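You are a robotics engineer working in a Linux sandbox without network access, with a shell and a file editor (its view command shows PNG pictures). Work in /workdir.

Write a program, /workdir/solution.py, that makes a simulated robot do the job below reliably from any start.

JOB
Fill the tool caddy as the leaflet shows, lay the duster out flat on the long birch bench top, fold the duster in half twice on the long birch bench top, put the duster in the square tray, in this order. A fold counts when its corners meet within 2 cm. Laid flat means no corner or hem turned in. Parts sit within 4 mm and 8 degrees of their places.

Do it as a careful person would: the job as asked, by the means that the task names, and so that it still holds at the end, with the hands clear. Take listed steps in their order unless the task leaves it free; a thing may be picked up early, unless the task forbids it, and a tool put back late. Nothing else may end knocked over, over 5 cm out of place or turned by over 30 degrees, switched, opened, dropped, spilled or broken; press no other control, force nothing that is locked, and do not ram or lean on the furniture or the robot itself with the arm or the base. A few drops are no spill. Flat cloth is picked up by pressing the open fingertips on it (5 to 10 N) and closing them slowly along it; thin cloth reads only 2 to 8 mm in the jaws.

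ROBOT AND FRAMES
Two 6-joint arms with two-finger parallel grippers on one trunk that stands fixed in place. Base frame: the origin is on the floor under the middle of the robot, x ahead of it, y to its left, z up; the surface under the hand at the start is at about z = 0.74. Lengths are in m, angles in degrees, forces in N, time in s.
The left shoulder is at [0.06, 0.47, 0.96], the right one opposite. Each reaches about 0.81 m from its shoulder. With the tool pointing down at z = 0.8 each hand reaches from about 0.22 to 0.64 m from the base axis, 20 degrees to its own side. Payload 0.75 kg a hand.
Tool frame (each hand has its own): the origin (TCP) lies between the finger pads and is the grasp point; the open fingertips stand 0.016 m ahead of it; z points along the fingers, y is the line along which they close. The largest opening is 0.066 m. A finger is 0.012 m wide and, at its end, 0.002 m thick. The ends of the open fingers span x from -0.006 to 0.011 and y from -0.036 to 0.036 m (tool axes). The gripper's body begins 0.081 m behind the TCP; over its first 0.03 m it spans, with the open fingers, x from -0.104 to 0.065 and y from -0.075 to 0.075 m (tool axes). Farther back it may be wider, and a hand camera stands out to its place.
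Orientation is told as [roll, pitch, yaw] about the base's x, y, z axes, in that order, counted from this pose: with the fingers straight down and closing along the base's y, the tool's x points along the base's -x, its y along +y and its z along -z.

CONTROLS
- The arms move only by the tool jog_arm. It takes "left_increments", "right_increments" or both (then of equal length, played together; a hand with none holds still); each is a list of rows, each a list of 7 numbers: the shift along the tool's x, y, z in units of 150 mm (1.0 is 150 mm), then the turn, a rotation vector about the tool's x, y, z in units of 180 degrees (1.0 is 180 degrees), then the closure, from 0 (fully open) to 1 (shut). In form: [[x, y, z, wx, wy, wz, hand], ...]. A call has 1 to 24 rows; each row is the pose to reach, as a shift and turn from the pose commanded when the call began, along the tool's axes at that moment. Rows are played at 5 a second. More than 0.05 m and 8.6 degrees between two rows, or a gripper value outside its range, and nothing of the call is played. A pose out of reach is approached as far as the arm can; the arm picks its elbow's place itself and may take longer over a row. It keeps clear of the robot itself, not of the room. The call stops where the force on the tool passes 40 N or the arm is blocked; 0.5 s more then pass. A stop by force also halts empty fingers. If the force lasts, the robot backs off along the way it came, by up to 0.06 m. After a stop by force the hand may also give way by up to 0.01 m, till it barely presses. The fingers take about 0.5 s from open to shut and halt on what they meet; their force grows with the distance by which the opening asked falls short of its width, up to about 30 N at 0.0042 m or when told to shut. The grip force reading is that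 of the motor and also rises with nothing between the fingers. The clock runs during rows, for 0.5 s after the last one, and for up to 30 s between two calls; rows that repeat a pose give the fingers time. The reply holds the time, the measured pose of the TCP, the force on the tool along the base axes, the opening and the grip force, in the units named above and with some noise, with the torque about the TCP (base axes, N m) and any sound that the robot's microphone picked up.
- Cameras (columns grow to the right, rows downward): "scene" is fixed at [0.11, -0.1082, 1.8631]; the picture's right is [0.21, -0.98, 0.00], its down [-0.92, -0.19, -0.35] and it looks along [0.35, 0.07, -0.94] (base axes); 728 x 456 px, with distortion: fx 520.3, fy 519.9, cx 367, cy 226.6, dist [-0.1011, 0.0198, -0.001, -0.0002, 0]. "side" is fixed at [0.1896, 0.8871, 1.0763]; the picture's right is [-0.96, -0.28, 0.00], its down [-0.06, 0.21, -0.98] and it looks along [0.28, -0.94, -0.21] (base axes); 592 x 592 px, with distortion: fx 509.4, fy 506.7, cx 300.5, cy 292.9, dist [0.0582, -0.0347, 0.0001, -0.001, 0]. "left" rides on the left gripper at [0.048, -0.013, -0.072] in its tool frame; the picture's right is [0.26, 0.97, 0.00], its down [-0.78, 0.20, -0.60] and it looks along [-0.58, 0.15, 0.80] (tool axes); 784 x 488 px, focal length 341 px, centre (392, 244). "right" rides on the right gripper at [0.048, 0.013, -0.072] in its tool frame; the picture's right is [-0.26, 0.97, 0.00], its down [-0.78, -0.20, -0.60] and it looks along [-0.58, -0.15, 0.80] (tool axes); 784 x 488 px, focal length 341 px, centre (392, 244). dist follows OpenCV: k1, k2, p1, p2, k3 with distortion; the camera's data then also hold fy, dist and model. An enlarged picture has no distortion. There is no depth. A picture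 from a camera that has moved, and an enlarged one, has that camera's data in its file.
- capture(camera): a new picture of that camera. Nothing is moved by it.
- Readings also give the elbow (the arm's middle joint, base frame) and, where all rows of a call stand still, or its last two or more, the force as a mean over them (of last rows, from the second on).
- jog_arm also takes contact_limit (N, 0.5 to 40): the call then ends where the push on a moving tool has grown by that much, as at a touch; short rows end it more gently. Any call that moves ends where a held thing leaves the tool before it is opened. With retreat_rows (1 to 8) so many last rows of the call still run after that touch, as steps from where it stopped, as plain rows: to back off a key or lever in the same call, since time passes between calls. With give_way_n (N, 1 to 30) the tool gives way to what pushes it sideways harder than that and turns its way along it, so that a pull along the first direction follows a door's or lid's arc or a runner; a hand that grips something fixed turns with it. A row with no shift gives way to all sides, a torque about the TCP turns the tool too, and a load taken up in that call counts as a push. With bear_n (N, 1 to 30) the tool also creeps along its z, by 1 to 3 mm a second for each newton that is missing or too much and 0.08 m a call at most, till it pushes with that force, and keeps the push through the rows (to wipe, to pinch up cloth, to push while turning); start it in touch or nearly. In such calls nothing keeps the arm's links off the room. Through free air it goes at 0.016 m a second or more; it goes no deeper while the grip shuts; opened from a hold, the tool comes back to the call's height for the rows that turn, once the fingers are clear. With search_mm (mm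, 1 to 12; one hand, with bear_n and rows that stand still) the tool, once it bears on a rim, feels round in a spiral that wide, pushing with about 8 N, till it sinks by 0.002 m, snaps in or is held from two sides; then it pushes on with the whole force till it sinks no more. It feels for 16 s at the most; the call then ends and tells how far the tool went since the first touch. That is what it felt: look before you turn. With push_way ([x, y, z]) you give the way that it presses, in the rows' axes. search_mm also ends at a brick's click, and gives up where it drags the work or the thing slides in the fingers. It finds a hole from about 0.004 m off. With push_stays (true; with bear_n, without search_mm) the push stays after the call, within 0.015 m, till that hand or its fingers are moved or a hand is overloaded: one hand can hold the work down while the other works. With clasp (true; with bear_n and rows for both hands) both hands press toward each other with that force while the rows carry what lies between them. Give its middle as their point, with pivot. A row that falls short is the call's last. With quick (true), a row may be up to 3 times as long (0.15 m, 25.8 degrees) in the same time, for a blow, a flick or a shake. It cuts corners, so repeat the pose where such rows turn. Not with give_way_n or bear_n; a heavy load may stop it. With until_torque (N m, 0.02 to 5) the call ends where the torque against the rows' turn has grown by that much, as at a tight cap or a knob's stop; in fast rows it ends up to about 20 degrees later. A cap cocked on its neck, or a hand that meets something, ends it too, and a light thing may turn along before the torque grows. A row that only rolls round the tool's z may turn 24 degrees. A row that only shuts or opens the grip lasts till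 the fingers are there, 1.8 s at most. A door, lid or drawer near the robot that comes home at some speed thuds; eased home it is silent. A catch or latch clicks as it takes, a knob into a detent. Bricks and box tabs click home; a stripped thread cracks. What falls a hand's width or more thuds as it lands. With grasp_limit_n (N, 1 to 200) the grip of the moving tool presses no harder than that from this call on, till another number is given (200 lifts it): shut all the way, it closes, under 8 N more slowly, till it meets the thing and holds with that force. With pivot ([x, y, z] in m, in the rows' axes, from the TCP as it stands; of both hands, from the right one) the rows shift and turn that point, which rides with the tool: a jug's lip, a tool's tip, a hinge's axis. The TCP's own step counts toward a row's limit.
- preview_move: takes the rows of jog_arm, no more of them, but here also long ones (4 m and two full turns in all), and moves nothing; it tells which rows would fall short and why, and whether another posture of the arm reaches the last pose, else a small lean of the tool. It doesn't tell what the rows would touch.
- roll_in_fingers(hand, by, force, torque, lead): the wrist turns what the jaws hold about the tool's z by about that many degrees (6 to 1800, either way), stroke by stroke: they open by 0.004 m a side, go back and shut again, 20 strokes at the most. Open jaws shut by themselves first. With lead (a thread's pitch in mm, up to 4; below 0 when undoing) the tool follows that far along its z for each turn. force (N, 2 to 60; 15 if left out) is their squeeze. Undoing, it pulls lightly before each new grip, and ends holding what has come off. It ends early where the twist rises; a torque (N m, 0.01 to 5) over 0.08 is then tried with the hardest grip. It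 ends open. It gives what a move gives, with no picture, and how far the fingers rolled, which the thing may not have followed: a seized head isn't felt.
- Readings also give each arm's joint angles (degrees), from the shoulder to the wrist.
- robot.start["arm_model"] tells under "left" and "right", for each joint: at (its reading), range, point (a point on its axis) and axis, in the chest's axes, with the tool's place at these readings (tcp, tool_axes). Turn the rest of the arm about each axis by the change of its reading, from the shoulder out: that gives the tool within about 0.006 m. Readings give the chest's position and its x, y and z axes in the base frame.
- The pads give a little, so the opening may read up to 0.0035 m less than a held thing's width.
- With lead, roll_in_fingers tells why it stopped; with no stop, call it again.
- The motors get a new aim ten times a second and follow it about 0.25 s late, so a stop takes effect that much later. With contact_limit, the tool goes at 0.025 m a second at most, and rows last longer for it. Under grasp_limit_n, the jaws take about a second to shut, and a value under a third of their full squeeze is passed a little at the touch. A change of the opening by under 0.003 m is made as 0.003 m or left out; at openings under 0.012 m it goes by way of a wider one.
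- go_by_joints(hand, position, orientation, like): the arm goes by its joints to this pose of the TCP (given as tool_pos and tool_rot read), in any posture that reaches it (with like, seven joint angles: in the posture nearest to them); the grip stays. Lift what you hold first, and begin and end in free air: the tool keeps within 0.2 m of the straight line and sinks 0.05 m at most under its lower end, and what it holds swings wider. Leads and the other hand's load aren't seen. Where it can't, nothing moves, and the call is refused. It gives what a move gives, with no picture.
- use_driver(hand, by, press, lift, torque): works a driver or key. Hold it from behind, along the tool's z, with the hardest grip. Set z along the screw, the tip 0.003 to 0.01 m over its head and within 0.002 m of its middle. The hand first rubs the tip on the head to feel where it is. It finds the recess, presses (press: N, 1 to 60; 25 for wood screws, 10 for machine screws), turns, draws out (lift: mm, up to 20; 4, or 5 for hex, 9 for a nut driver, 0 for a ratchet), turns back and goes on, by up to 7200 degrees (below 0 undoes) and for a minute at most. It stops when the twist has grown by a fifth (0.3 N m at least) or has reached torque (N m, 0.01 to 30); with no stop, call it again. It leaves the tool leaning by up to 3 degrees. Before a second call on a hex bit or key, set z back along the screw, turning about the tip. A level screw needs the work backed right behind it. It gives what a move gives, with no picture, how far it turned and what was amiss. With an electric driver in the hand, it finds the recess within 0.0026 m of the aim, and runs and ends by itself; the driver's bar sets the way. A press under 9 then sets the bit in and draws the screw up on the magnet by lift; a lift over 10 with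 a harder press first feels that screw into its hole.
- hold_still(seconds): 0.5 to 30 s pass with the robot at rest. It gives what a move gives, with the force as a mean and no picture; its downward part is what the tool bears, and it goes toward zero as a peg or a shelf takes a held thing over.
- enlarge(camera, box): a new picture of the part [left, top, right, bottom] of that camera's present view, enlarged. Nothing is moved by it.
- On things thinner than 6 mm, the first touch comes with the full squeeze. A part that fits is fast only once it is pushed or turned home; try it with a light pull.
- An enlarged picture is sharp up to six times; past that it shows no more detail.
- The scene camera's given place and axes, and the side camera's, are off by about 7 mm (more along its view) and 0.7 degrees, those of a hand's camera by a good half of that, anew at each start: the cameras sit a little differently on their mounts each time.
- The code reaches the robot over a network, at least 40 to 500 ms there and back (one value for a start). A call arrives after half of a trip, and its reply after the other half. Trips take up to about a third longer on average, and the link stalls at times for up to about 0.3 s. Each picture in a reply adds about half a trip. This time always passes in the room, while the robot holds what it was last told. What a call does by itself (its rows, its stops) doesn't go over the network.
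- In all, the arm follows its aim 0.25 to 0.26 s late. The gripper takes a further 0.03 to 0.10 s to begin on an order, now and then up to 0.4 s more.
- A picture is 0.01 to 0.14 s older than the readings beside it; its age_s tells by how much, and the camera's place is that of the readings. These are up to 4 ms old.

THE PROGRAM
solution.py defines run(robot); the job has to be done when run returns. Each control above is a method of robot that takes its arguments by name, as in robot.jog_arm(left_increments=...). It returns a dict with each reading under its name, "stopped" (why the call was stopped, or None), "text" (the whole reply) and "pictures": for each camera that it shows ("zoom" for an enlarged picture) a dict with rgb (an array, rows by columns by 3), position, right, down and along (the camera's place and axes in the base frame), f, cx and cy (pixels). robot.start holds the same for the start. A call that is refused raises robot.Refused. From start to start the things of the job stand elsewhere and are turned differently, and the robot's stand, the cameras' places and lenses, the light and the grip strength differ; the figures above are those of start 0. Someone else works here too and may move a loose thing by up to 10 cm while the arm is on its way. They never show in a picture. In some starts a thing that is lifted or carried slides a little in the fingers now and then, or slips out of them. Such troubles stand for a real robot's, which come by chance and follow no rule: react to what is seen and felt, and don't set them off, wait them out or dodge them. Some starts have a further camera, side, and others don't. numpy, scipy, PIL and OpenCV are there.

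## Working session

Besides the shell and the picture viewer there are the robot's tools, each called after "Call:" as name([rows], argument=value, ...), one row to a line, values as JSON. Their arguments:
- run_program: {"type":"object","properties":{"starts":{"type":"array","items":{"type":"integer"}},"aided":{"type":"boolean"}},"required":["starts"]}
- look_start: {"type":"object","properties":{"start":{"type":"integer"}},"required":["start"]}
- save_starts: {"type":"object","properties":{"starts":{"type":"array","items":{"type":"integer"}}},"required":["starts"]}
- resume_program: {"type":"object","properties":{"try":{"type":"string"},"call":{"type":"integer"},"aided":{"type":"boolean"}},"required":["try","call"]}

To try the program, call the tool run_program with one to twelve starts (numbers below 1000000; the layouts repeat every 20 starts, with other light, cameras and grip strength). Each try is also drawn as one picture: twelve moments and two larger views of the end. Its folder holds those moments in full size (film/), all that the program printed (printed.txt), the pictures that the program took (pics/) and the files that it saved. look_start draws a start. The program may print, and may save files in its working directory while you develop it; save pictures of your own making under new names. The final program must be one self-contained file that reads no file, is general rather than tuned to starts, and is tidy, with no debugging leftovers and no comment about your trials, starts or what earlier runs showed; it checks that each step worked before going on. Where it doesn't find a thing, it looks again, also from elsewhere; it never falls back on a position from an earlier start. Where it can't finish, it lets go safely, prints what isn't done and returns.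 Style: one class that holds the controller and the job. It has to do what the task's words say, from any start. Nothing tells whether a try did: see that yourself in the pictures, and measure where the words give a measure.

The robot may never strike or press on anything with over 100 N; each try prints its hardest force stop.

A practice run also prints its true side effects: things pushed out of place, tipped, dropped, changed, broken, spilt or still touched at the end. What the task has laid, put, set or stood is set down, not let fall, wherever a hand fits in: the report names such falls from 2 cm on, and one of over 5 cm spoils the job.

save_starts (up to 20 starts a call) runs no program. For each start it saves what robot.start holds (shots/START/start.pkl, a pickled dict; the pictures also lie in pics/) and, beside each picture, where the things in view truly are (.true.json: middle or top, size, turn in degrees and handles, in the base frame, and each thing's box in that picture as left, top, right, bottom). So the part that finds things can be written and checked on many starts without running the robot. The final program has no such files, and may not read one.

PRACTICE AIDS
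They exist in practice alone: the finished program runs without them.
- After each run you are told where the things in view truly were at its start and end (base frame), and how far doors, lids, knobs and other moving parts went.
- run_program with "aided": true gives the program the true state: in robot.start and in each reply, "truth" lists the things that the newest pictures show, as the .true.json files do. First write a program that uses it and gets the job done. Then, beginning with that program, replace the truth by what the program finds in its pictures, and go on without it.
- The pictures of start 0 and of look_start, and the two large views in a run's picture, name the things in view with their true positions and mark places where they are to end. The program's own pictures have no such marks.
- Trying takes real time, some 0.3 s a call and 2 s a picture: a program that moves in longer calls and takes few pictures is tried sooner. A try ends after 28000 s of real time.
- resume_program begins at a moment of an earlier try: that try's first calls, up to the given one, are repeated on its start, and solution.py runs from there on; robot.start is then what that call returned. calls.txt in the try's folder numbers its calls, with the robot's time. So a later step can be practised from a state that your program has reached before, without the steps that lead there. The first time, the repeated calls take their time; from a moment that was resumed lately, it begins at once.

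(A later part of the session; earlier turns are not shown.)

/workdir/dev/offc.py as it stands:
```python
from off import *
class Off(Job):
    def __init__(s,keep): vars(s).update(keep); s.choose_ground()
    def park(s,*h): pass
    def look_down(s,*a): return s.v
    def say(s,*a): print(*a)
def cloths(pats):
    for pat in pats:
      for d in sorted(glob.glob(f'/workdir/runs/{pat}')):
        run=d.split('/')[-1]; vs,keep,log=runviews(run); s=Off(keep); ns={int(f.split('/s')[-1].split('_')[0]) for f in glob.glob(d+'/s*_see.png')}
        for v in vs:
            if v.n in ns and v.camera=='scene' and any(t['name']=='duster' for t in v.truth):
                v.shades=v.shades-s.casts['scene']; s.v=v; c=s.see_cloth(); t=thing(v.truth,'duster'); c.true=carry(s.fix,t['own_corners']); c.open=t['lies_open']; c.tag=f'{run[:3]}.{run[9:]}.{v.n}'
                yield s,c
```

```bash
cd /workdir && ls && wc -l parts/* && cat parts/00_head.py parts/10_motion.py
```

```text
an1.py
an2.py
an3.py
brief.py
build.py
cl.py
dev
grid.py
mont.py
parts
pics
pnp.pkl
runs
shots
solution.py
start0
t1.py
t2.py
t3.py
t4.py
t5.py
t6.py
t7.py
t8.py
t9.py
tile.py
v
  216 parts/00_head.py
  272 parts/10_motion.py
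  246 parts/20_camera.py
  105 parts/30_parts.py
  186 parts/40_caddy.py
  179 parts/50_cloth_moves.py
   63 parts/60_flatten.py
 1267 total
"""Fill the tool caddy, then flatten the duster, fold it twice and put it in the tray.

Lengths are in metres, angles in radians unless a name says otherwise, and poses are
4 x 4 matrices in the base frame.
"""
from itertools import permutations, product
from types import SimpleNamespace as Record

import cv2
import numpy as np
from scipy import ndimage
from scipy.optimize import least_squares
from scipy.spatial.transform import Rotation

# The robot.
HANDS = ("left", "right")
SIDE = {"left": -1.0, "right": 1.0}
DEGREE = np.pi / 180
UP = np.array([0.0, 0.0, 1.0])
FINGERS_DOWN = np.diag([-1.0, 1.0, -1.0])
FLANGE = np.array([[0.0, 0.0, 1.0], [0.0, 1.0, 0.0], [-1.0, 0.0, 0.0]])
JOINT_LOW = DEGREE * np.array([-165, -95, 34, -100, 20, -168])
JOINT_HIGH = DEGREE * np.array([165, 64, 165, 100, 120, 168])
JOINT_PLAY = DEGREE * np.array([[-0.3, -0.75, -0.4, -0.14, -0.14, -0.14],
                                [0.3, 0.5, 0.3, 0.14, 0.14, 0.14]])
JOINT_GIVE = 0.42 * DEGREE
PARKED = DEGREE * np.array([80, -20, 115, 0, 85, 0])
FULL_OPENING = 0.066
FINGERTIP = 0.016
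HAND_CAMERA = np.array([0.048, 0.0, -0.072])

# The bench and the things on it.
BENCH = 0.74
BOARD = np.array([0.30, 0.25, 0.009])
CADDY = np.array([0.092, 0.172, 0.034])
BOARD_TOP = BENCH + BOARD[2]
CADDY_TOP = BOARD_TOP + CADDY[2]
TRAY = np.array([0.23, 0.23, 0.025])
WOOD = np.array([0.28, -0.42])
GREY = np.array([-0.03, 0.05])
# The caddy's holes as the leaflet shows them from above, and the coloured rings round them.
HOLES = {
    "red tube": (0.023, -0.056), "blue tube": (0.023, 0.0), "black tube": (0.023, 0.056),
    "yellow tube": (-0.023, 0.056), "dropper": (-0.023, 0.0), "punch": (-0.023, -0.056),
}
RINGS = {
    "red tube": (0.01685, (0.90, 0.46)), "blue tube": (0.01685, (-0.96, 1.13)),
    "black tube": (0.01685, (-0.27, 0.46)), "yellow tube": (0.01685, (-0.07, -0.77)),
    "punch": (0.01285, (-1.04, 0.31)),
}
# The parts, in the leaflet's order. Each is a profile of (height, half width, material up to there).
PARTS = {colour + " tube": [(0, 0.012, colour), (0.001, 0.013, colour), (0.032, 0.013, colour),
                            (0.049, 0.013, "white"), (0.067, 0.0133, colour), (0.068, 0.0124, colour),
                            (0.068, 0, colour)] for colour in ("red", "blue", "black", "yellow")}
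PARTS["dropper"] = [(0, 0.0105, "cream"), (0.0015, 0.012, "cream"), (0.0505, 0.012, "cream"),
                    (0.052, 0.0105, "cream"), (0.052, 0.0075, "cream"), (0.0615, 0.0075, "white"),
                    (0.066, 0.0032, "white"), (0.08, 0.0016, "white"), (0.08, 0, "white")]
PARTS["punch"] = [(0, 0.0078, "teal"), (0.0012, 0.009, "teal"), (0.0505, 0.009, "teal"),
                  (0.0595, 0.004, "teal"), (0.0595, 0.002, "teal"), (0.084, 0.002, "steel"),
                  (0.084, 0, "steel")]
# Materials: their tint, how pale it may look, and the range of their brightness (see shades).
MATERIALS = {
    "red": (1.15, 0.05, 0.4, 3.8, 5.2), "blue": (-0.68, 0.72, 0.5, 4.0, 5.3),
    "yellow": (0.22, -1.22, 0.55, 4.0, 5.3), "teal": (-0.82, -0.03, 0.5, 4.0, 5.1),
    "black": (0.02, 0.01, 0, 3.0, 4.2), "white": (0.02, -0.04, 0, 5.15, 6.0),
    "cream": (0.09, -0.34, 0.85, 4.6, 5.5), "steel": (0.01, -0.04, 0, 4.2, 5.1),
}
HOLE_DEPTH = 0.024
GRIP_HEIGHT = 0.05
DUSTER = 0.30
CORNERS = np.array([(-1, 1, 0), (-1, -1, 0), (1, -1, 0), (1, 1, 0)])


def turn(vector):
    """The rotation matrix of a rotation vector."""
    return cv2.Rodrigues(np.array(vector, float))[0]


def turn_of(axes):
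    """The rotation vector of a rotation matrix."""
    return Rotation.from_matrix(axes).as_rotvec()


def frame(position=(0, 0, 0), axes=np.eye(3)):
    pose = np.eye(4)
    pose[:3, :3], pose[:3, 3] = axes, position
    return pose


def nudge(six):
    """The pose made of a shift and a rotation vector."""
    return frame(six[:3], turn(six[3:]))


def difference(start, end):
    """The shift and rotation vector from one pose to another, in the axes of the first."""
    step = np.linalg.inv(start) @ end
    return np.r_[step[:3, 3], turn_of(step[:3, :3])]


def carry(pose, points):
    return np.asarray(points) @ pose[:3, :3].T + pose[:3, 3]


def shifted(pose, shift):
    return frame(pose[:3, 3] + shift, pose[:3, :3])


def at_height(point, height):
    return np.array([point[0], point[1], height])


def pointing(yaw=0.0, lean=0.0, roll=0.0):
    """Tool axes with the fingers down, leaning toward the heading yaw."""
    return turn([0, 0, yaw]) @ turn([0, -lean, 0]) @ turn([roll, 0, 0]) @ FINGERS_DOWN


def length(vectors):
    return np.linalg.norm(vectors, axis=-1)


def unit(vectors):
    return vectors / np.maximum(length(vectors), 1e-12)[..., None]


def heading(vector):
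    return np.arctan2(vector[1], vector[0])


def wrapped(angle):
    return (angle + np.pi) % (2 * np.pi) - np.pi


def spin(angle):
    return frame(axes=turn(angle * UP))


def circle(count):
    angles = np.arange(count) * 2 * np.pi / count
    return np.c_[np.cos(angles), np.sin(angles), np.zeros(count)]


def shades(rgb, blur=0.7):
    """Per pixel: log red over green, log blue over green, and log brightness."""
    logs = np.log(cv2.GaussianBlur(rgb.astype(np.float32), (0, 0), blur) + 10)
    red, green, blue = cv2.split(logs)
    return cv2.merge([red - green, blue - green, (red + green + blue) / 3])


def likeness(colours, materials):
    """From 0 to 1, how well shades fit rows of the table of materials."""
    materials = np.asarray(materials)
    tint, bright = materials[..., :2], colours[..., 2]
    share = np.clip((colours[..., :2] * tint).sum(-1) / (tint ** 2).sum(-1), materials[..., 2], 1.15)
    hue = length(colours[..., :2] - share[..., None] * tint) / (0.11 + 0.08 * length(tint))
    light = (bright - np.clip(bright, materials[..., 3], materials[..., 4])) / 0.25
    return np.nan_to_num(np.exp(-(hue ** 2 + light ** 2) / 2))


def project(view, points, pose=None):
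    """The pixels of points in a view, whose camera may be given another pose."""
    pose = view.pose if pose is None else pose
    local = (np.asarray(points) - pose[:3, 3]) @ pose[:3, :3]
    plane = local[..., :2] / np.maximum(local[..., 2:], 1e-3)
    if view.bend is not None:
        square = np.minimum((plane ** 2).sum(-1, keepdims=True), 2.0)
        plane = plane * (1 + view.bend[0] * square + view.bend[1] * square ** 2)
    return plane * view.focal + view.centre


def sample(image, pixels):
    """The image's values at pixels, NaN outside it."""
    count = pixels.size // 2
    grid = np.resize(pixels.astype(np.float32), (count // 1000 + 1, 1000, 2))
    values = cv2.remap(image, grid, None, cv2.INTER_LINEAR, borderValue=(np.nan,) * 4)
    return values.reshape(-1, *image.shape[2:])[:count].reshape(pixels.shape[:-1] + image.shape[2:])


def ground(low, high, height, cell):
    """A grid of points on a level plane; rows go along x and columns along y."""
    x, y = np.meshgrid(np.arange(low[0], high[0], cell), np.arange(low[1], high[1], cell),
                       indexing="ij")
    return np.dstack([x, y, np.full_like(x, height)])


def annulus(inner, outer, cell):
    """A filter kernel that averages between two radii."""
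    reach = int(0.026 / cell)
    radius = np.hypot(*np.mgrid[-reach:reach + 1, -reach:reach + 1]) * cell
    kernel = ((radius >= inner) & (radius <= outer)).astype(np.float32)
    return kernel / kernel.sum()


def mesh(profile):
    """The facets of a part, and each facet's four borders, which run anticlockwise round it."""
    rims = [(0, 0, profile[0][2])]
    for height, radius, material in profile:
        pieces = 1 + int((height - rims[-1][0]) / 0.007)
        rims += [(*rim, material) for rim in np.linspace(rims[-1][:2], (height, radius), pieces + 1)[1:]]
    spokes = circle(24)
    square = np.minimum(1 / np.abs(spokes).max(1, keepdims=True), 1.34)
    corners = np.array([spokes * radius * (square if material == "cream" and radius > 0.01 else 1)
                        + height * UP for height, radius, material in rims])
    onward = np.roll(corners, -1, 1)
    starts = np.array([corners[:-1], onward[:-1], onward[1:], corners[1:]]).reshape(4, -1, 3)
    index = np.arange(starts.shape[1]).reshape(-1, 24)
    beyond = np.array([np.r_[index[:1], index[:-1]], np.roll(index, -1, 1),
                       np.r_[index[1:], index[-1:]], np.roll(index, 1, 1)]).ravel()
    middles, normals = starts.mean(0), np.cross(starts[2] - starts[0], starts[3] - starts[1])
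    own = np.tile(index.ravel(), 4)
    materials = np.repeat([MATERIALS[material] for *_, material in rims[1:]], 24, 0)
    return Record(height=profile[-1][0], radius=profile[1][1], middles=middles, normals=normals,
                  own=own, beyond=beyond, materials=materials[own],
                  differ=(materials[own] != materials[beyond]).any(1),
                  convex=((middles[beyond] - middles[own]) * normals[own]).sum(1) < 1e-12,
                  ends=np.stack([starts, np.roll(starts, -1, 0)], 2).reshape(-1, 2, 3))

class Job:
    """The arms' controller and the job. A step that cannot be done raises RuntimeError."""

    def __init__(self, robot):
        self.robot = robot
        self.state = robot.start
        self.links = {hand: self.measure_links(hand) for hand in HANDS}
        self.offsets = {hand: np.zeros(6) for hand in HANDS}
        self.lead = {hand: np.zeros(6) for hand in HANDS}
        self.closure = {hand: 0.0 for hand in HANDS}
        self.mounts = {camera: np.zeros(6) for camera in HANDS + ("scene",)}
        self.casts = {camera: np.zeros(3, np.float32) for camera in self.mounts}
        self.scene = None
        self.scene = self.view("scene", robot.start["pictures"]["scene"])
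        self.sightings = []
        self.caddy = self.board = self.tray = self.origin = None
        self.parts = {}
        self.pleats, self.released, self.misses = {}, [], 0
        self.chance = np.random.default_rng(1)
        self.shapes = {name: mesh(profile) for name, profile in PARTS.items()}

    # ---- Kinematics ----

    def measure_links(self, hand):
        model = self.robot.start["arm_model"][hand]
        shoulder, elbow, wrist = np.array(model["point"])[[1, 3, 5]]
        upper = elbow - shoulder
        outward = upper @ turn([0, 0, SIDE[hand] * model["at"][0] * DEGREE])[:, 0]
        return Record(shoulder=shoulder + self.state["chest position"], upper=length(upper),
                      crook=np.arctan2(outward, upper[2]) - model["at"][1] * DEGREE,
                      fore=length(wrist - elbow), hand=length(model["tcp"] - wrist))

    def forward(self, hand, joints):
        """The tool's pose at six joint angles."""
        links, side = self.links[hand], SIDE[hand]
        waist = turn([0, 0, side * joints[0]])
        fore = waist @ turn([0, joints[1] + joints[2] - np.pi / 2, 0])
        axes = (fore @ turn([side * joints[3], 0, 0]) @ turn([0, joints[4], 0])
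                @ turn([side * joints[5], 0, 0]) @ FLANGE)
        upper = waist @ turn([0, joints[1] + links.crook, 0]) @ UP
        return frame(links.shoulder + links.upper * upper + links.fore * fore[:, 0]
                     + links.hand * axes[:, 2], axes)

    def inverse(self, hand, pose):
        """The joint angles for a tool pose; out of reach, the arm is stretched toward it."""
        links, side = self.links[hand], SIDE[hand]
        wrist = pose[:3, 3] - links.hand * pose[:3, 2] - links.shoulder
        cosine = (wrist @ wrist - links.upper ** 2 - links.fore ** 2) / (2 * links.upper * links.fore)
        bend = np.arccos(np.clip(cosine, -1, 1))
        raised = np.arctan2(length(wrist[:2]), wrist[2]) - np.arctan2(
            links.fore * np.sin(bend), links.upper + links.fore * np.cos(bend))
        fore = turn([0, 0, heading(wrist)]) @ turn([0, raised + bend - np.pi / 2, 0])
        rest = fore.T @ pose[:3, :3] @ FLANGE.T
        return np.array([side * heading(wrist), raised - links.crook, bend + links.crook,
                         side * np.arctan2(rest[1, 0], -rest[2, 0]),
                         np.arccos(np.clip(rest[0, 0], -1, 1)),
                         side * np.arctan2(rest[0, 1], rest[0, 2])])

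    def slack(self, hand, *poses):
        """How far the joints stay from their limits at these poses; negative if out of reach."""
        joints = np.array([self.inverse(hand, pose) for pose in poses])
        return min((joints - JOINT_LOW).min(), (JOINT_HIGH - joints).min())

    def read_joints(self, hand):
        angles = Rotation.from_euler("xyz", self.state[hand + "_tool_rot"], degrees=True)
        return self.inverse(hand, frame(self.state[hand + "_tool_pos"],
                                        angles.as_matrix() @ FINGERS_DOWN))

    def joints(self, hand):
        return self.read_joints(hand) + self.offsets[hand]

    def pose(self, hand):
        """Where the tool truly is, as far as the calibration tells."""
        return self.forward(hand, self.joints(hand))

    def opening(self, hand):
        return self.state[hand + "_gripper_width"]

    # ---- Motion ----

    def call(self, control, **arguments):
        reply = getattr(self.robot, control)(**arguments)
        if "left_tool_pos" in reply:
            self.state = reply
        return reply

    def play(self, courses, closures=None, **options):
        """Play rows of joint angles for one or both hands; tells why they were stopped, if so.

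        Friction leaves each joint behind its command, so the command is kept ahead by that play.
        """
        courses = self.subdivide({hand: np.c_[course, np.broadcast_to(
            (closures or self.closure)[hand], len(course))] for hand, course in courses.items()})
        count = len(next(iter(courses.values())))
        for first in range(0, count, 24):
            rows, aims = {}, {}
            for hand, course in courses.items():
                last, lead, wanted = self.joints(hand), self.lead[hand], self.lead[hand]
                start = self.forward(hand, last + lead - self.offsets[hand])
                rows[hand + "_increments"] = []
                for joints, grip in zip(course[first:first + 24, :6], course[first:first + 24, 6]):
                    wanted = np.clip(wanted + 3 * (joints - last), np.minimum(wanted, JOINT_PLAY[0]),
                                     np.maximum(wanted, JOINT_PLAY[1]))
                    lead = lead + np.clip(wanted - lead, -0.7 * DEGREE, 0.7 * DEGREE)
                    step = difference(start, self.forward(hand, joints + lead - self.offsets[hand]))
                    rows[hand + "_increments"].append(
                        np.r_[step[:3] / 0.15, step[3:] / np.pi, grip].tolist())
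                    last, aims[hand] = joints, (joints + lead, float(grip))
            stopped = self.call("jog_arm", **rows, **options)["stopped"]
            for hand, (aim, grip) in aims.items():
                self.lead[hand] = np.clip(aim - self.joints(hand), *JOINT_PLAY) * (not stopped)
                self.lead[hand][1:3] = self.strain(hand)
                self.closure[hand] = grip
            if stopped:
                return stopped
        return None

    def subdivide(self, courses):
        """Put rows in between wherever a course would step farther than a row may."""
        courses = {hand: np.vstack([np.r_[self.joints(hand), course[0, 6]], course])
                   for hand, course in courses.items()}
        count = len(next(iter(courses.values())))
        pieces = [max(self.rows_needed(hand, np.linspace(*course[row:row + 2, :6], 3), 0.036, 6.4)
                      for hand, course in courses.items()) for row in range(count - 1)]
        times = [row + piece / many for row, many in enumerate(pieces) for piece in range(1, many + 1)]
        return {hand: np.array([np.interp(times, range(count), column) for column in course.T]).T
                for hand, course in courses.items()}

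    def strain(self, hand):
        """How far the shoulder's and elbow's commands lead the joints, judged by the force."""
        links, joints = self.links[hand], self.joints(hand)
        waist = turn([0, 0, SIDE[hand] * joints[0]])
        elbow = links.shoulder + links.upper * waist @ turn([0, joints[1] + links.crook, 0]) @ UP
        levers = carry(self.pose(hand), -links.hand * UP) - [links.shoulder, elbow]
        return -JOINT_GIVE * np.cross(levers, self.state[hand + "_wrist_force"]) @ waist[:, 1]

    def eased(self, hand, pose, pivot=0.0, margin=-0.04):
        """The pose, tilted outward about a point of the tool's axis until it is within reach."""
        point = carry(pose, pivot * UP)
        hinge = np.cross(unit(at_height(point - self.links[hand].shoulder, 0)), UP)
        best = (-np.inf, pose)
        for tilt in range(80):
            axes = turn(hinge * tilt * DEGREE) @ pose[:3, :3]
            tilted = frame(point - pivot * axes[:, 2], axes)
            slack = self.slack(hand, tilted)
            if slack > best[0]:
                best = (slack, tilted)
            if slack > margin:
                break
        return best[1]

    def between(self, hand, start, end, fractions):
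        """Joint rows along a straight line, turning the way that the wrist can follow."""
        change = self.inverse(hand, end) - self.inverse(hand, start)
        spin = SIDE[hand] * (change[0] - change[5]) * UP
        tilt = turn_of(turn(-spin) @ end[:3, :3] @ start[:3, :3].T)
        margin = min(-0.04, self.slack(hand, start, end) - 0.01)
        poses = [frame(start[:3, 3] + part * (end[:3, 3] - start[:3, 3]),
                       turn(part * spin) @ turn(part * tilt) @ start[:3, :3]) for part in fractions]
        return [self.inverse(hand, self.eased(hand, pose, margin=margin)) for pose in poses]

    def rows_needed(self, hand, course, stride, degrees=5.5):
        poses = [self.forward(hand, joints) for joints in course]
        steps = np.array([difference(a, b) for a, b in zip(poses, poses[1:])])
        size = max(length(steps[:, :3]).max() / stride, length(steps[:, 3:]).max() / DEGREE / degrees)
        return max(1, int(np.ceil(size * len(steps) - 0.01)))

    def move(self, paths, stride=0.031, **options):
        """Take hands through their waypoints together, in straight lines."""
        paths = {hand: [self.pose(hand)] + list(np.reshape(path, (-1, 4, 4)))
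                 for hand, path in paths.items()}
        courses = {hand: [] for hand in paths}
        legs = len(next(iter(paths.values()))) - 1
        for leg in range(legs):
            ends = {hand: path[leg:leg + 2] for hand, path in paths.items()}
            count = max(self.rows_needed(hand, self.between(hand, *pair, np.linspace(0, 1, 7)), stride)
                        for hand, pair in ends.items())
            fractions = np.arange(1, count + 1) / count
            if leg == 0 and count > 2:
                fractions = np.r_[0.35 / count, fractions]
            if leg == legs - 1 and count > 1:
                fractions = np.r_[fractions[:-1], 1 - 0.3 / count, 1, 1]
            for hand, pair in ends.items():
                courses[hand] += self.between(hand, *pair, fractions)
        return self.play(courses, **options)

    def settle(self, goals, tolerance=0.003, tries=3):
        """Correct small misses until the hands rest at their goals; tells the miss that is left."""
        for left in range(tries, -1, -1):
            misses = {hand: difference(goal, self.pose(hand)) for hand, goal in goals.items()}
            misses = {hand: np.hypot(length(miss[:3]), 0.05 * length(miss[3:]))
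                      for hand, miss in misses.items()}
            off = {hand: goals[hand] for hand in goals if misses[hand] > tolerance}
            if not off or not left:
                return max(misses.values())
            self.move(off)

    def trim(self, hand, spot, target, tolerance=0.001, tries=5):
        """Swing the wrist, which has the least play, until a spot of the tool is over a target."""
        for _ in range(tries):
            pose = self.pose(hand)
            miss = at_height(target - carry(pose, spot), 0)
            if length(miss) < tolerance:
                return
            wrist = carry(pose, -self.links[hand].hand * UP)
            lever = carry(pose, spot) - wrist
            swing = turn(0.7 * np.cross(UP, miss) / lever[2])
            self.move({hand: frame(wrist + swing @ (pose[:3, 3] - wrist), swing @ pose[:3, :3])})

    def creep(self, hand, spot, shift):
        """Shift a spot of the tool a little; sideways by swinging the wrist, which has least play."""
        pose = self.pose(hand)
        point = carry(pose, spot)
        lever = point - carry(pose, -self.links[hand].hand * UP)
        swing = turn(np.cross(UP, shift) / min(lever[2], -0.15))
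        axes = swing @ pose[:3, :3]
        step = difference(pose, frame(point + shift - axes @ spot, axes))
        count = 1 + int(length(shift) / 0.003)
        return self.call("jog_arm", **{hand + "_increments": [
            [*map(float, np.r_[step[:3] / 0.15, step[3:] / np.pi] * row / count), self.closure[hand]]
            for row in range(1, count + 1)]})["stopped"]

    def lower(self, hand, spot, target, tolerance, gate=0.0):
        """Lower a spot of the tool to a target in small steps; tells how far above it that ended.

        The spot is kept over the target, and passes the height `gate` only once it is well so.
        It ends early where the arm no longer follows, which means a light touch.
        """
        lag, waits = 0.0, 0
        miss = target - carry(self.pose(hand), spot)
        for _ in range(30):
            height, aside = -miss[2], at_height(miss, 0)
            if height < 0.0015 or lag > (0.004 if self.strain(hand)[0] > 1.6 * DEGREE else 0.012):
                break
            down = min(np.clip(0.5 * abs(height - gate), 0.003, 0.012), height + 0.001)
            if height < gate - 0.003:
                aside *= length(aside) > 0.002
            elif height < gate + 0.006 and length(aside) > tolerance and waits < 5:
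                down, waits = 0.0005, waits + 1
            if self.creep(hand, spot, 0.7 * aside - down * UP):
                break
            miss = target - carry(self.pose(hand), spot)
            lag = max(0.0, lag + down - (height + miss[2]))
        self.lead[hand][1:3] = self.strain(hand)
        return -miss[2]

    def set_opening(self, hands, width, rows=2, **options):
        for_all = np.full(rows, 1 - width / FULL_OPENING)
        return self.play({hand: [self.joints(hand)] * rows for hand in hands},
                         {hand: for_all for hand in hands}, **options)

    def route(self, hand, goal, height):
        """Waypoints up to a safe height, across and down."""
        here = self.pose(hand)
        return [self.eased(hand, shifted(pose, UP * max(0, height - pose[2, 3])))
                for pose in (here, goal)] + [goal]

    def travel(self, goals, height=0.93, tolerance=0.004):
        """Bring hands to their goals over the top of everything on the bench."""
        stopped = self.move({hand: self.route(hand, goal, height) for hand, goal in goals.items()})
        if not stopped:
            self.settle(goals, tolerance)
        return stopped

    def park(self, *hands):
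        """Take hands back over the robot's own stand, out of the scene camera's way."""
        goals = {hand: self.forward(hand, PARKED) for hand in hands}
        goals = {hand: goal for hand, goal in goals.items()
                 if length(goal[:3, 3] - self.pose(hand)[:3, 3]) > 0.03}
        if goals:
            self.travel(goals, 0.97, 0.03)
```

```bash
cd /workdir && cat parts/50_cloth_moves.py parts/60_flatten.py && cat solution.py && cat t1.py
```

```text
    # ---- Seeing and handling cloth ----

    def choose_ground(self):
        """Fix the near left corner of the square between board and tray on which the duster is laid."""
        board, tray = (carry(pose, CORNERS * size / 2) for pose, size in ((self.board, BOARD), (self.tray, TRAY)))
        spare = board[:, 1].min() - tray[:, 1].max() - DUSTER
        self.origin = np.array([board[:, 0].min() - 0.01, board[:, 1].min() - np.clip(spare / 2, 0.01, 0.025), BENCH])

    def spot(self, ahead, across, height=0.0):
        """A point over the duster's square, counted from its near left corner."""
        return self.origin + (ahead, -across, height)

    def see_cloth(self):
        """The duster's outline as seen from above, and the tips that stick out of it."""
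        self.park(*HANDS)
        cell = 0.001
        low, high = self.spot(-0.08, 0.6)[:2], self.spot(0.45, -0.1)[:2]
        view = self.look_down(low, high)
        grid = ground(low, high, BENCH + 0.003, cell)
        colours = np.nan_to_num(sample(view.shades, project(view, grid)))
        blue = colours[..., 1]
        yellow = np.median(blue[(blue < -0.1) & (blue > -0.5)]) - blue
        labels, _ = ndimage.label(ndimage.binary_opening(yellow > 0.17, iterations=2))
        mask = ndimage.binary_fill_holes(labels == np.bincount(labels[(labels > 0) & (yellow > 0.45)]).argmax())
        contour = max(cv2.findContours(np.uint8(mask), cv2.RETR_EXTERNAL, cv2.CHAIN_APPROX_NONE)[0],
                      key=len)[:, 0, ::-1]
        core = ndimage.binary_erosion(mask, iterations=4)
        cloth = Record(view=view, outline=grid[tuple(contour.T)], inside=grid[core], light=colours[core, 2],
                       middle=grid[mask].mean(0), share=mask.sum() * (cell / DUSTER) ** 2)
        cover = cv2.filter2D(np.float32(mask), -1, annulus(0, 0.025, cell))[tuple(contour.T)]
        cover = ndimage.gaussian_filter1d(cover, 2, mode="wrap")
        peaks = (cover == ndimage.minimum_filter1d(cover, 41, mode="wrap")) & (cover < 0.45)
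        cloth.tips = [self.describe_tip(cloth, index) for index in np.flatnonzero(peaks)]
        return cloth

    def describe_tip(self, cloth, index):
        """A point of the outline, the way into the cloth, and how much it looks like a bare corner."""
        point = cloth.outline[index]
        before, after = (unit(np.subtract(*cloth.outline.take(index + way * np.array([22, 4]), 0, mode="wrap")))
                         for way in (-1, 1))
        angle = np.degrees(np.arccos(np.clip(before @ after, -1, 1)))
        near = np.argsort(length(cloth.inside - point))[:400]
        inward = unit(unit(cloth.inside[near].mean(0) - point) + before + after)
        return Record(point=point, index=index, angle=angle, inward=inward,
                      trust=np.exp(-((angle - 91) / 14) ** 2) * min(1.0, 0.04 / cloth.light[near].std()))

    def fingertip(self, hand):
        return carry(self.pose(hand), FINGERTIP * UP)

    def plan_pinch(self, hand, tip, inset, other=None):
        """A pinch of a pleat that runs in from a tip, clear of all else; None if there is no room."""
        outward = heading(tip.point - self.links[hand].shoulder)
        options = []
        for swerve, flip, lean, deeper in product(range(-45, 46, 15), (0, 180), range(-35, 36, 7), (0, 0.008)):
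            yaw = heading(tip.inward) + (swerve + flip) * DEGREE
            cost = (abs(lean) + 0.03 * swerve ** 2 + 12 * (1 - np.cos(yaw - outward)) + 6000 * deeper)
            options.append((cost, yaw, lean * DEGREE, deeper))
        width = min(2 * inset, 0.04)
        points = self.gripper(width)
        for _, yaw, lean, deeper in sorted(options):
            axes, point = pointing(yaw, lean), at_height(tip.point + (inset + deeper) * tip.inward, BENCH)
            pose = frame(point - FINGERTIP * axes[:, 2], axes)
            if self.slack(hand, pose, shifted(pose, 0.05 * UP)) > 0.03:
                outside = carry(pose, points)
                if self.clearance(outside) > 0.002 and (
                        other is None or length(outside[:, None] - other.outside).min() > 0.04):
                    return Record(hand=hand, point=point, pose=pose, outside=outside, width=width, trust=tip.trust,
                                  heading=heading(tip.inward), twist=yaw - heading(tip.inward))
        return None

    def pressing(self, hand, pose, force):
        """The joint angles to command so that the fingertips press straight down at a pose."""
        joints = self.inverse(hand, pose)
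        sinks = np.array([carry(pose, FINGERTIP * UP)[2] - carry(self.forward(hand, joints + 0.001 * step),
                                                                 FINGERTIP * UP)[2] for step in np.eye(6)])
        return joints + JOINT_GIVE * force * sinks / 0.001

    def pinch(self, plan, force=4):
        """Press the open fingertips on the cloth and close them along it."""
        hand = plan.hand
        self.closure[hand] = 1 - plan.width / FULL_OPENING
        self.move({hand: self.route(hand, shifted(plan.pose, 0.05 * UP), 0.87)})
        self.move({hand: shifted(plan.pose, 0.01 * UP)}, stride=0.015)
        self.trim(hand, FINGERTIP * UP, plan.point, 0.0015, 2)
        low = shifted(self.pose(hand), UP * (BENCH - self.fingertip(hand)[2]))
        touch, press = self.inverse(hand, low), self.pressing(hand, low, force)
        course = [*np.linspace(self.joints(hand), touch, 3)[1:], *np.linspace(touch, press, 4), *[press] * 12]
        closing = np.r_[[self.closure[hand]] * 8, np.linspace(self.closure[hand], 1, 9), 1]
        self.play({hand: course}, {hand: closing})
        self.move({hand: shifted(low, 0.006 * UP)}, stride=0.005)
        self.pleats[hand] = plan
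        self.pinched(plan)
        self.misses = 0 if self.has_cloth(hand) else self.misses + 1
        return self.has_cloth(hand)

    def has_cloth(self, hand):
        return 0.0008 < self.opening(hand) < 0.016

    def holding_pose(self, hand, point):
        """The most upright tool pose with the fingertips at a point and the pleat about as wanted."""
        outward = heading(point - self.links[hand].shoulder)
        yaw = outward + np.clip(wrapped(self.pleats[hand].heading + self.pleats[hand].twist - outward), -2.6, 2.6)
        return self.eased(hand, frame(point + FINGERTIP * UP, pointing(yaw)), FINGERTIP, 0.06)

    def lead_cloth(self, paths, stride=0.025):
        """Take fingertips through points; tells whether the hands still have the cloth."""
        paths = {hand: list(path) for hand, path in paths.items()}
        for _ in range(3):
            if not all(map(self.has_cloth, paths)):
                return False
            if not self.move({hand: [self.holding_pose(hand, point) for point in path]
                              for hand, path in paths.items()}, stride):
                break
            hand, path = next(iter(paths.items()))
            here = self.fingertip(hand)
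            legs = [length(here - a) + length(here - b) - length(a - b) for a, b in zip(path, path[1:])]
            done = 1 + int(np.argmin(legs)) if legs and min(legs) < 0.01 else 0
            paths = {hand: path[done:] for hand, path in paths.items()}
        return all(map(self.has_cloth, paths))

    def let_go(self, width=0.03):
        """Open the hands that are at the cloth and lift them; what still hangs is laid down first."""
        holding = [hand for hand in self.pleats if self.has_cloth(hand)]
        if len(holding) == 1 and self.fingertip(holding[0])[2] > BENCH + 0.04:
            self.park(*set(self.pleats) - set(holding))
            height = self.fingertip(holding[0])[2] - BENCH
            self.lead_cloth({holding[0]: [self.spot(0.2, 0.14, max(height, 0.15)), self.spot(0.04, 0.06, 0.012)]})
            self.pleats = {holding[0]: self.pleats[holding[0]]}
        self.released = [Record(point=at_height(self.fingertip(hand), BENCH), trust=self.pleats[hand].trust)
                         for hand in holding]
        self.set_opening(self.pleats, width, 3)
        self.move({hand: self.eased(hand, shifted(self.pose(hand), 0.07 * UP)) for hand in self.pleats})
        self.pleats = {}

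    def drag_out(self, plan):
        """Let the duster hang from one tip and lay it out behind that tip."""
        if self.pinch(plan) and self.lead_cloth({"right": [self.fingertip("right") + 0.15 * UP]}):
            plan.heading = -25 * DEGREE
            self.lead_cloth({"right": [self.spot(*point) for point in (
                (0.22, 0.15, 0.44), (0.3, 0.1, 0.44), (0.36, 0.15, 0.405), (0.36, 0.22, 0.37),
                (0.28, 0.2, 0.3), (0.06, 0.065, 0.05), (0.01, 0.04, 0.012))]})
        self.let_go()

    def lead_pair(self, path, span, left=None):
        """Take the two hands, `span` apart, through points that are told by (ahead, height)."""
        left = (DUSTER - span) / 2 if left is None else left
        return self.lead_cloth({hand: [self.spot(ahead, across, height) for ahead, height in path]
                                for hand, across in zip(HANDS, (left, left + span))})

    def stretch(self, span, ahead, left):
        """Widen the hands until the cloth between them is taut; tells how far apart they are."""
        while self.lead_pair([(ahead, 0.34)], span, left):
            apart = length(self.fingertip("left") - self.fingertip("right"))
            self.say('stretch', round(span, 3), round(apart, 3))
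            if span - apart > 0.007 or span > 0.26:
                return min(span, apart)
            span = min(span + 0.012, 0.265)
        return span

    def spread(self, left, right, toward):
        """Hold the duster taut by two tips and lay it down by drawing it toward the robot or away."""
        if self.pinch(left) and self.pinch(right):
            apart = self.fingertip("right") - self.fingertip("left")
            span = min(length(apart) - 0.02, 0.265)
            self.lead_cloth({hand: [self.fingertip(hand) + 0.12 * UP - SIDE[hand] * 0.01 * unit(apart)]
                             for hand in HANDS})
            for plan in (left, right):
                plan.heading += -np.pi / 2 - heading(apart)
            ahead, side = 0.12 if toward else 0.02, 0.025 if left.trust > right.trust + 0.4 else None
            self.lead_pair([(ahead, 0.34)], span, side)
            span = self.stretch(min(span + 0.012, 0.265), ahead, side)
            self.side('hang2')
            if toward:
                self.lead_pair([(0.34, 0.305), (0.27, 0.262), (0.06, 0.05), (0.015, 0.012)], span, side)
            else:
                self.lead_pair([(-0.03, 0.305), (0.06, 0.27), (0.22, 0.16), (0.21, 0.1)], span, side)
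                self.lead_pair([(0.17, 0.018)], min(span, 0.22))
        self.let_go()

    # ---- Laying the duster flat ----

    def crookedness(self, cloth, left, right):
        """How far the outline strays from the line between two tips, and whether it lies beyond them."""
        across = np.cross(UP, unit(right.point - left.point))
        offsets = np.roll((cloth.outline - left.point) @ across, -left.index)
        arcs = np.split(offsets, [(right.index - left.index) % len(offsets)])
        return min(np.abs(arc).max() for arc in arcs), offsets.mean() > 0

    def recall_tips(self, cloth):
        """A tip that was just held is as likely a corner as before; the one that trailed last is one."""
        for tip in cloth.tips:
            away = min((length(tip.point - grip.point) for grip in self.released), default=1.0)
            tip.fresh = away > 0.04
        for grip in self.released:
            near = [tip for tip in cloth.tips if length(tip.point - grip.point) < 0.04]
            if near:
                tip = min(near, key=lambda tip: tip.angle)
                tip.trust = grip.trust * (1.0 if tip.angle < 105 else 0.5)
        if self.released and cloth.tips:
            first, last = self.released[0].point, self.released[-1].point
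            along = unit(last - first)
            tail = max(cloth.tips, key=lambda tip: length(tip.point - first - along * (along @ (tip.point - first))))
            tail.trust = max(tail.trust, 0.75 * np.exp(-(max(0.0, tail.angle - 95) / 20) ** 2))

    def edge_grips(self, cloth):
        """Pairs of tips with a straight piece of hem between them, each with its merit."""
        for left, right in permutations(cloth.tips, 2):
            span = length(left.point - right.point)
            if 0.17 < span < 0.32 and (left.fresh or right.fresh or cloth.share > 0.8):
                crooked, beyond = self.crookedness(cloth, left, right)
                merit = (left.trust + right.trust + max(left.trust, right.trust) + 10 * min(0.0, span - 0.27)
                         - min(max(0.0, crooked - 0.012) / 0.02, 1.0) + 0.3 * (left.fresh and right.fresh))
                yield Record(merit=merit + 0.1 * beyond, left=left, right=right, toward=beyond)

    def kite_grips(self, cloth):
        """The head of a duster that was drawn out by a corner, and a point on its broader flank."""
        for head in cloth.tips:
            rays = cloth.outline - head.point
            tail = rays[length(rays).argmax()]
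            if length(tail) > 0.345 and head.angle < 100 and cloth.share < 0.6:
                flanks = np.flatnonzero(np.abs(length(rays) - 0.255) < 0.005)
                flank = self.describe_tip(cloth, flanks[np.abs(rays[flanks] @ np.cross(UP, tail)).argmax()])
                head.trust, flank.trust = max(head.trust, 0.7), 0.0
                yield Record(merit=1.7, left=head, right=flank, toward=True)

    def flatten_once(self, cloth, daring):
        """Choose the most promising way to open the duster further, and do it."""
        self.recall_tips(cloth)
        inset = 0.019 + 0.006 * min(self.misses, 2)
        ways = [*self.kite_grips(cloth), *self.edge_grips(cloth)] * (cloth.share > 0.3)
        ways += [Record(merit=tip.trust + 2 * length(tip.point - cloth.middle) - tip.angle / 200
                        + 0.5 * tip.fresh, left=None, right=tip) for tip in cloth.tips]
        for way in sorted(ways, key=lambda way: daring * self.chance.normal() - way.merit):
            left = way.left and self.plan_pinch("left", way.left, inset)
            right = (left or not way.left) and self.plan_pinch("right", way.right, inset, left)
            if left and right:
                self.say('SPREAD', round(way.merit, 1), round(left.trust, 1), round(right.trust, 1), way.toward)
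                return self.spread(left, right, way.toward)
            if right:
                self.say('DRAG', round(way.merit, 1), round(right.trust, 1))
                return self.drag_out(right)
import sys; sys.path.insert(0,'/workdir/dev')
from exp import *
def main(s):
    s.prep()
    for i in range(5):
        c=s.see_cloth(); s.mark(f'it{i}'); s.flatten_once(c,0)
    s.see_cloth(); s.mark('it5')
def run(robot): Exp(robot).go(main)
import sys; sys.path.insert(0,'/workdir/dev')
from offc import *
R=[]
for s,c in cloths(['019_*','021_*']):
    if c.open<.3: continue
    for t in c.tips: R.append([length((c.true-t.point)[:,:2]).min()*1000,t.angle,t.trust])
    if c.tag[:3]=='021':
        s.released=[]; s.misses=0; s.spread=s.drag_out=lambda *a:None; s.say=lambda *a:print(c.tag,*a,end='; '); t0=time.time(); s.flatten_once(c,0)
R=np.array(R); print([(int(((R[:,0]<14)&m).sum()),int(((R[:,0]>25)&m).sum())) for m in [(R[:,2]>=a)&(R[:,2]<b) for a,b in((0,.1),(.1,.3),(.3,.5),(.5,.8),(.8,1.1))]],time.time()-t0)
```

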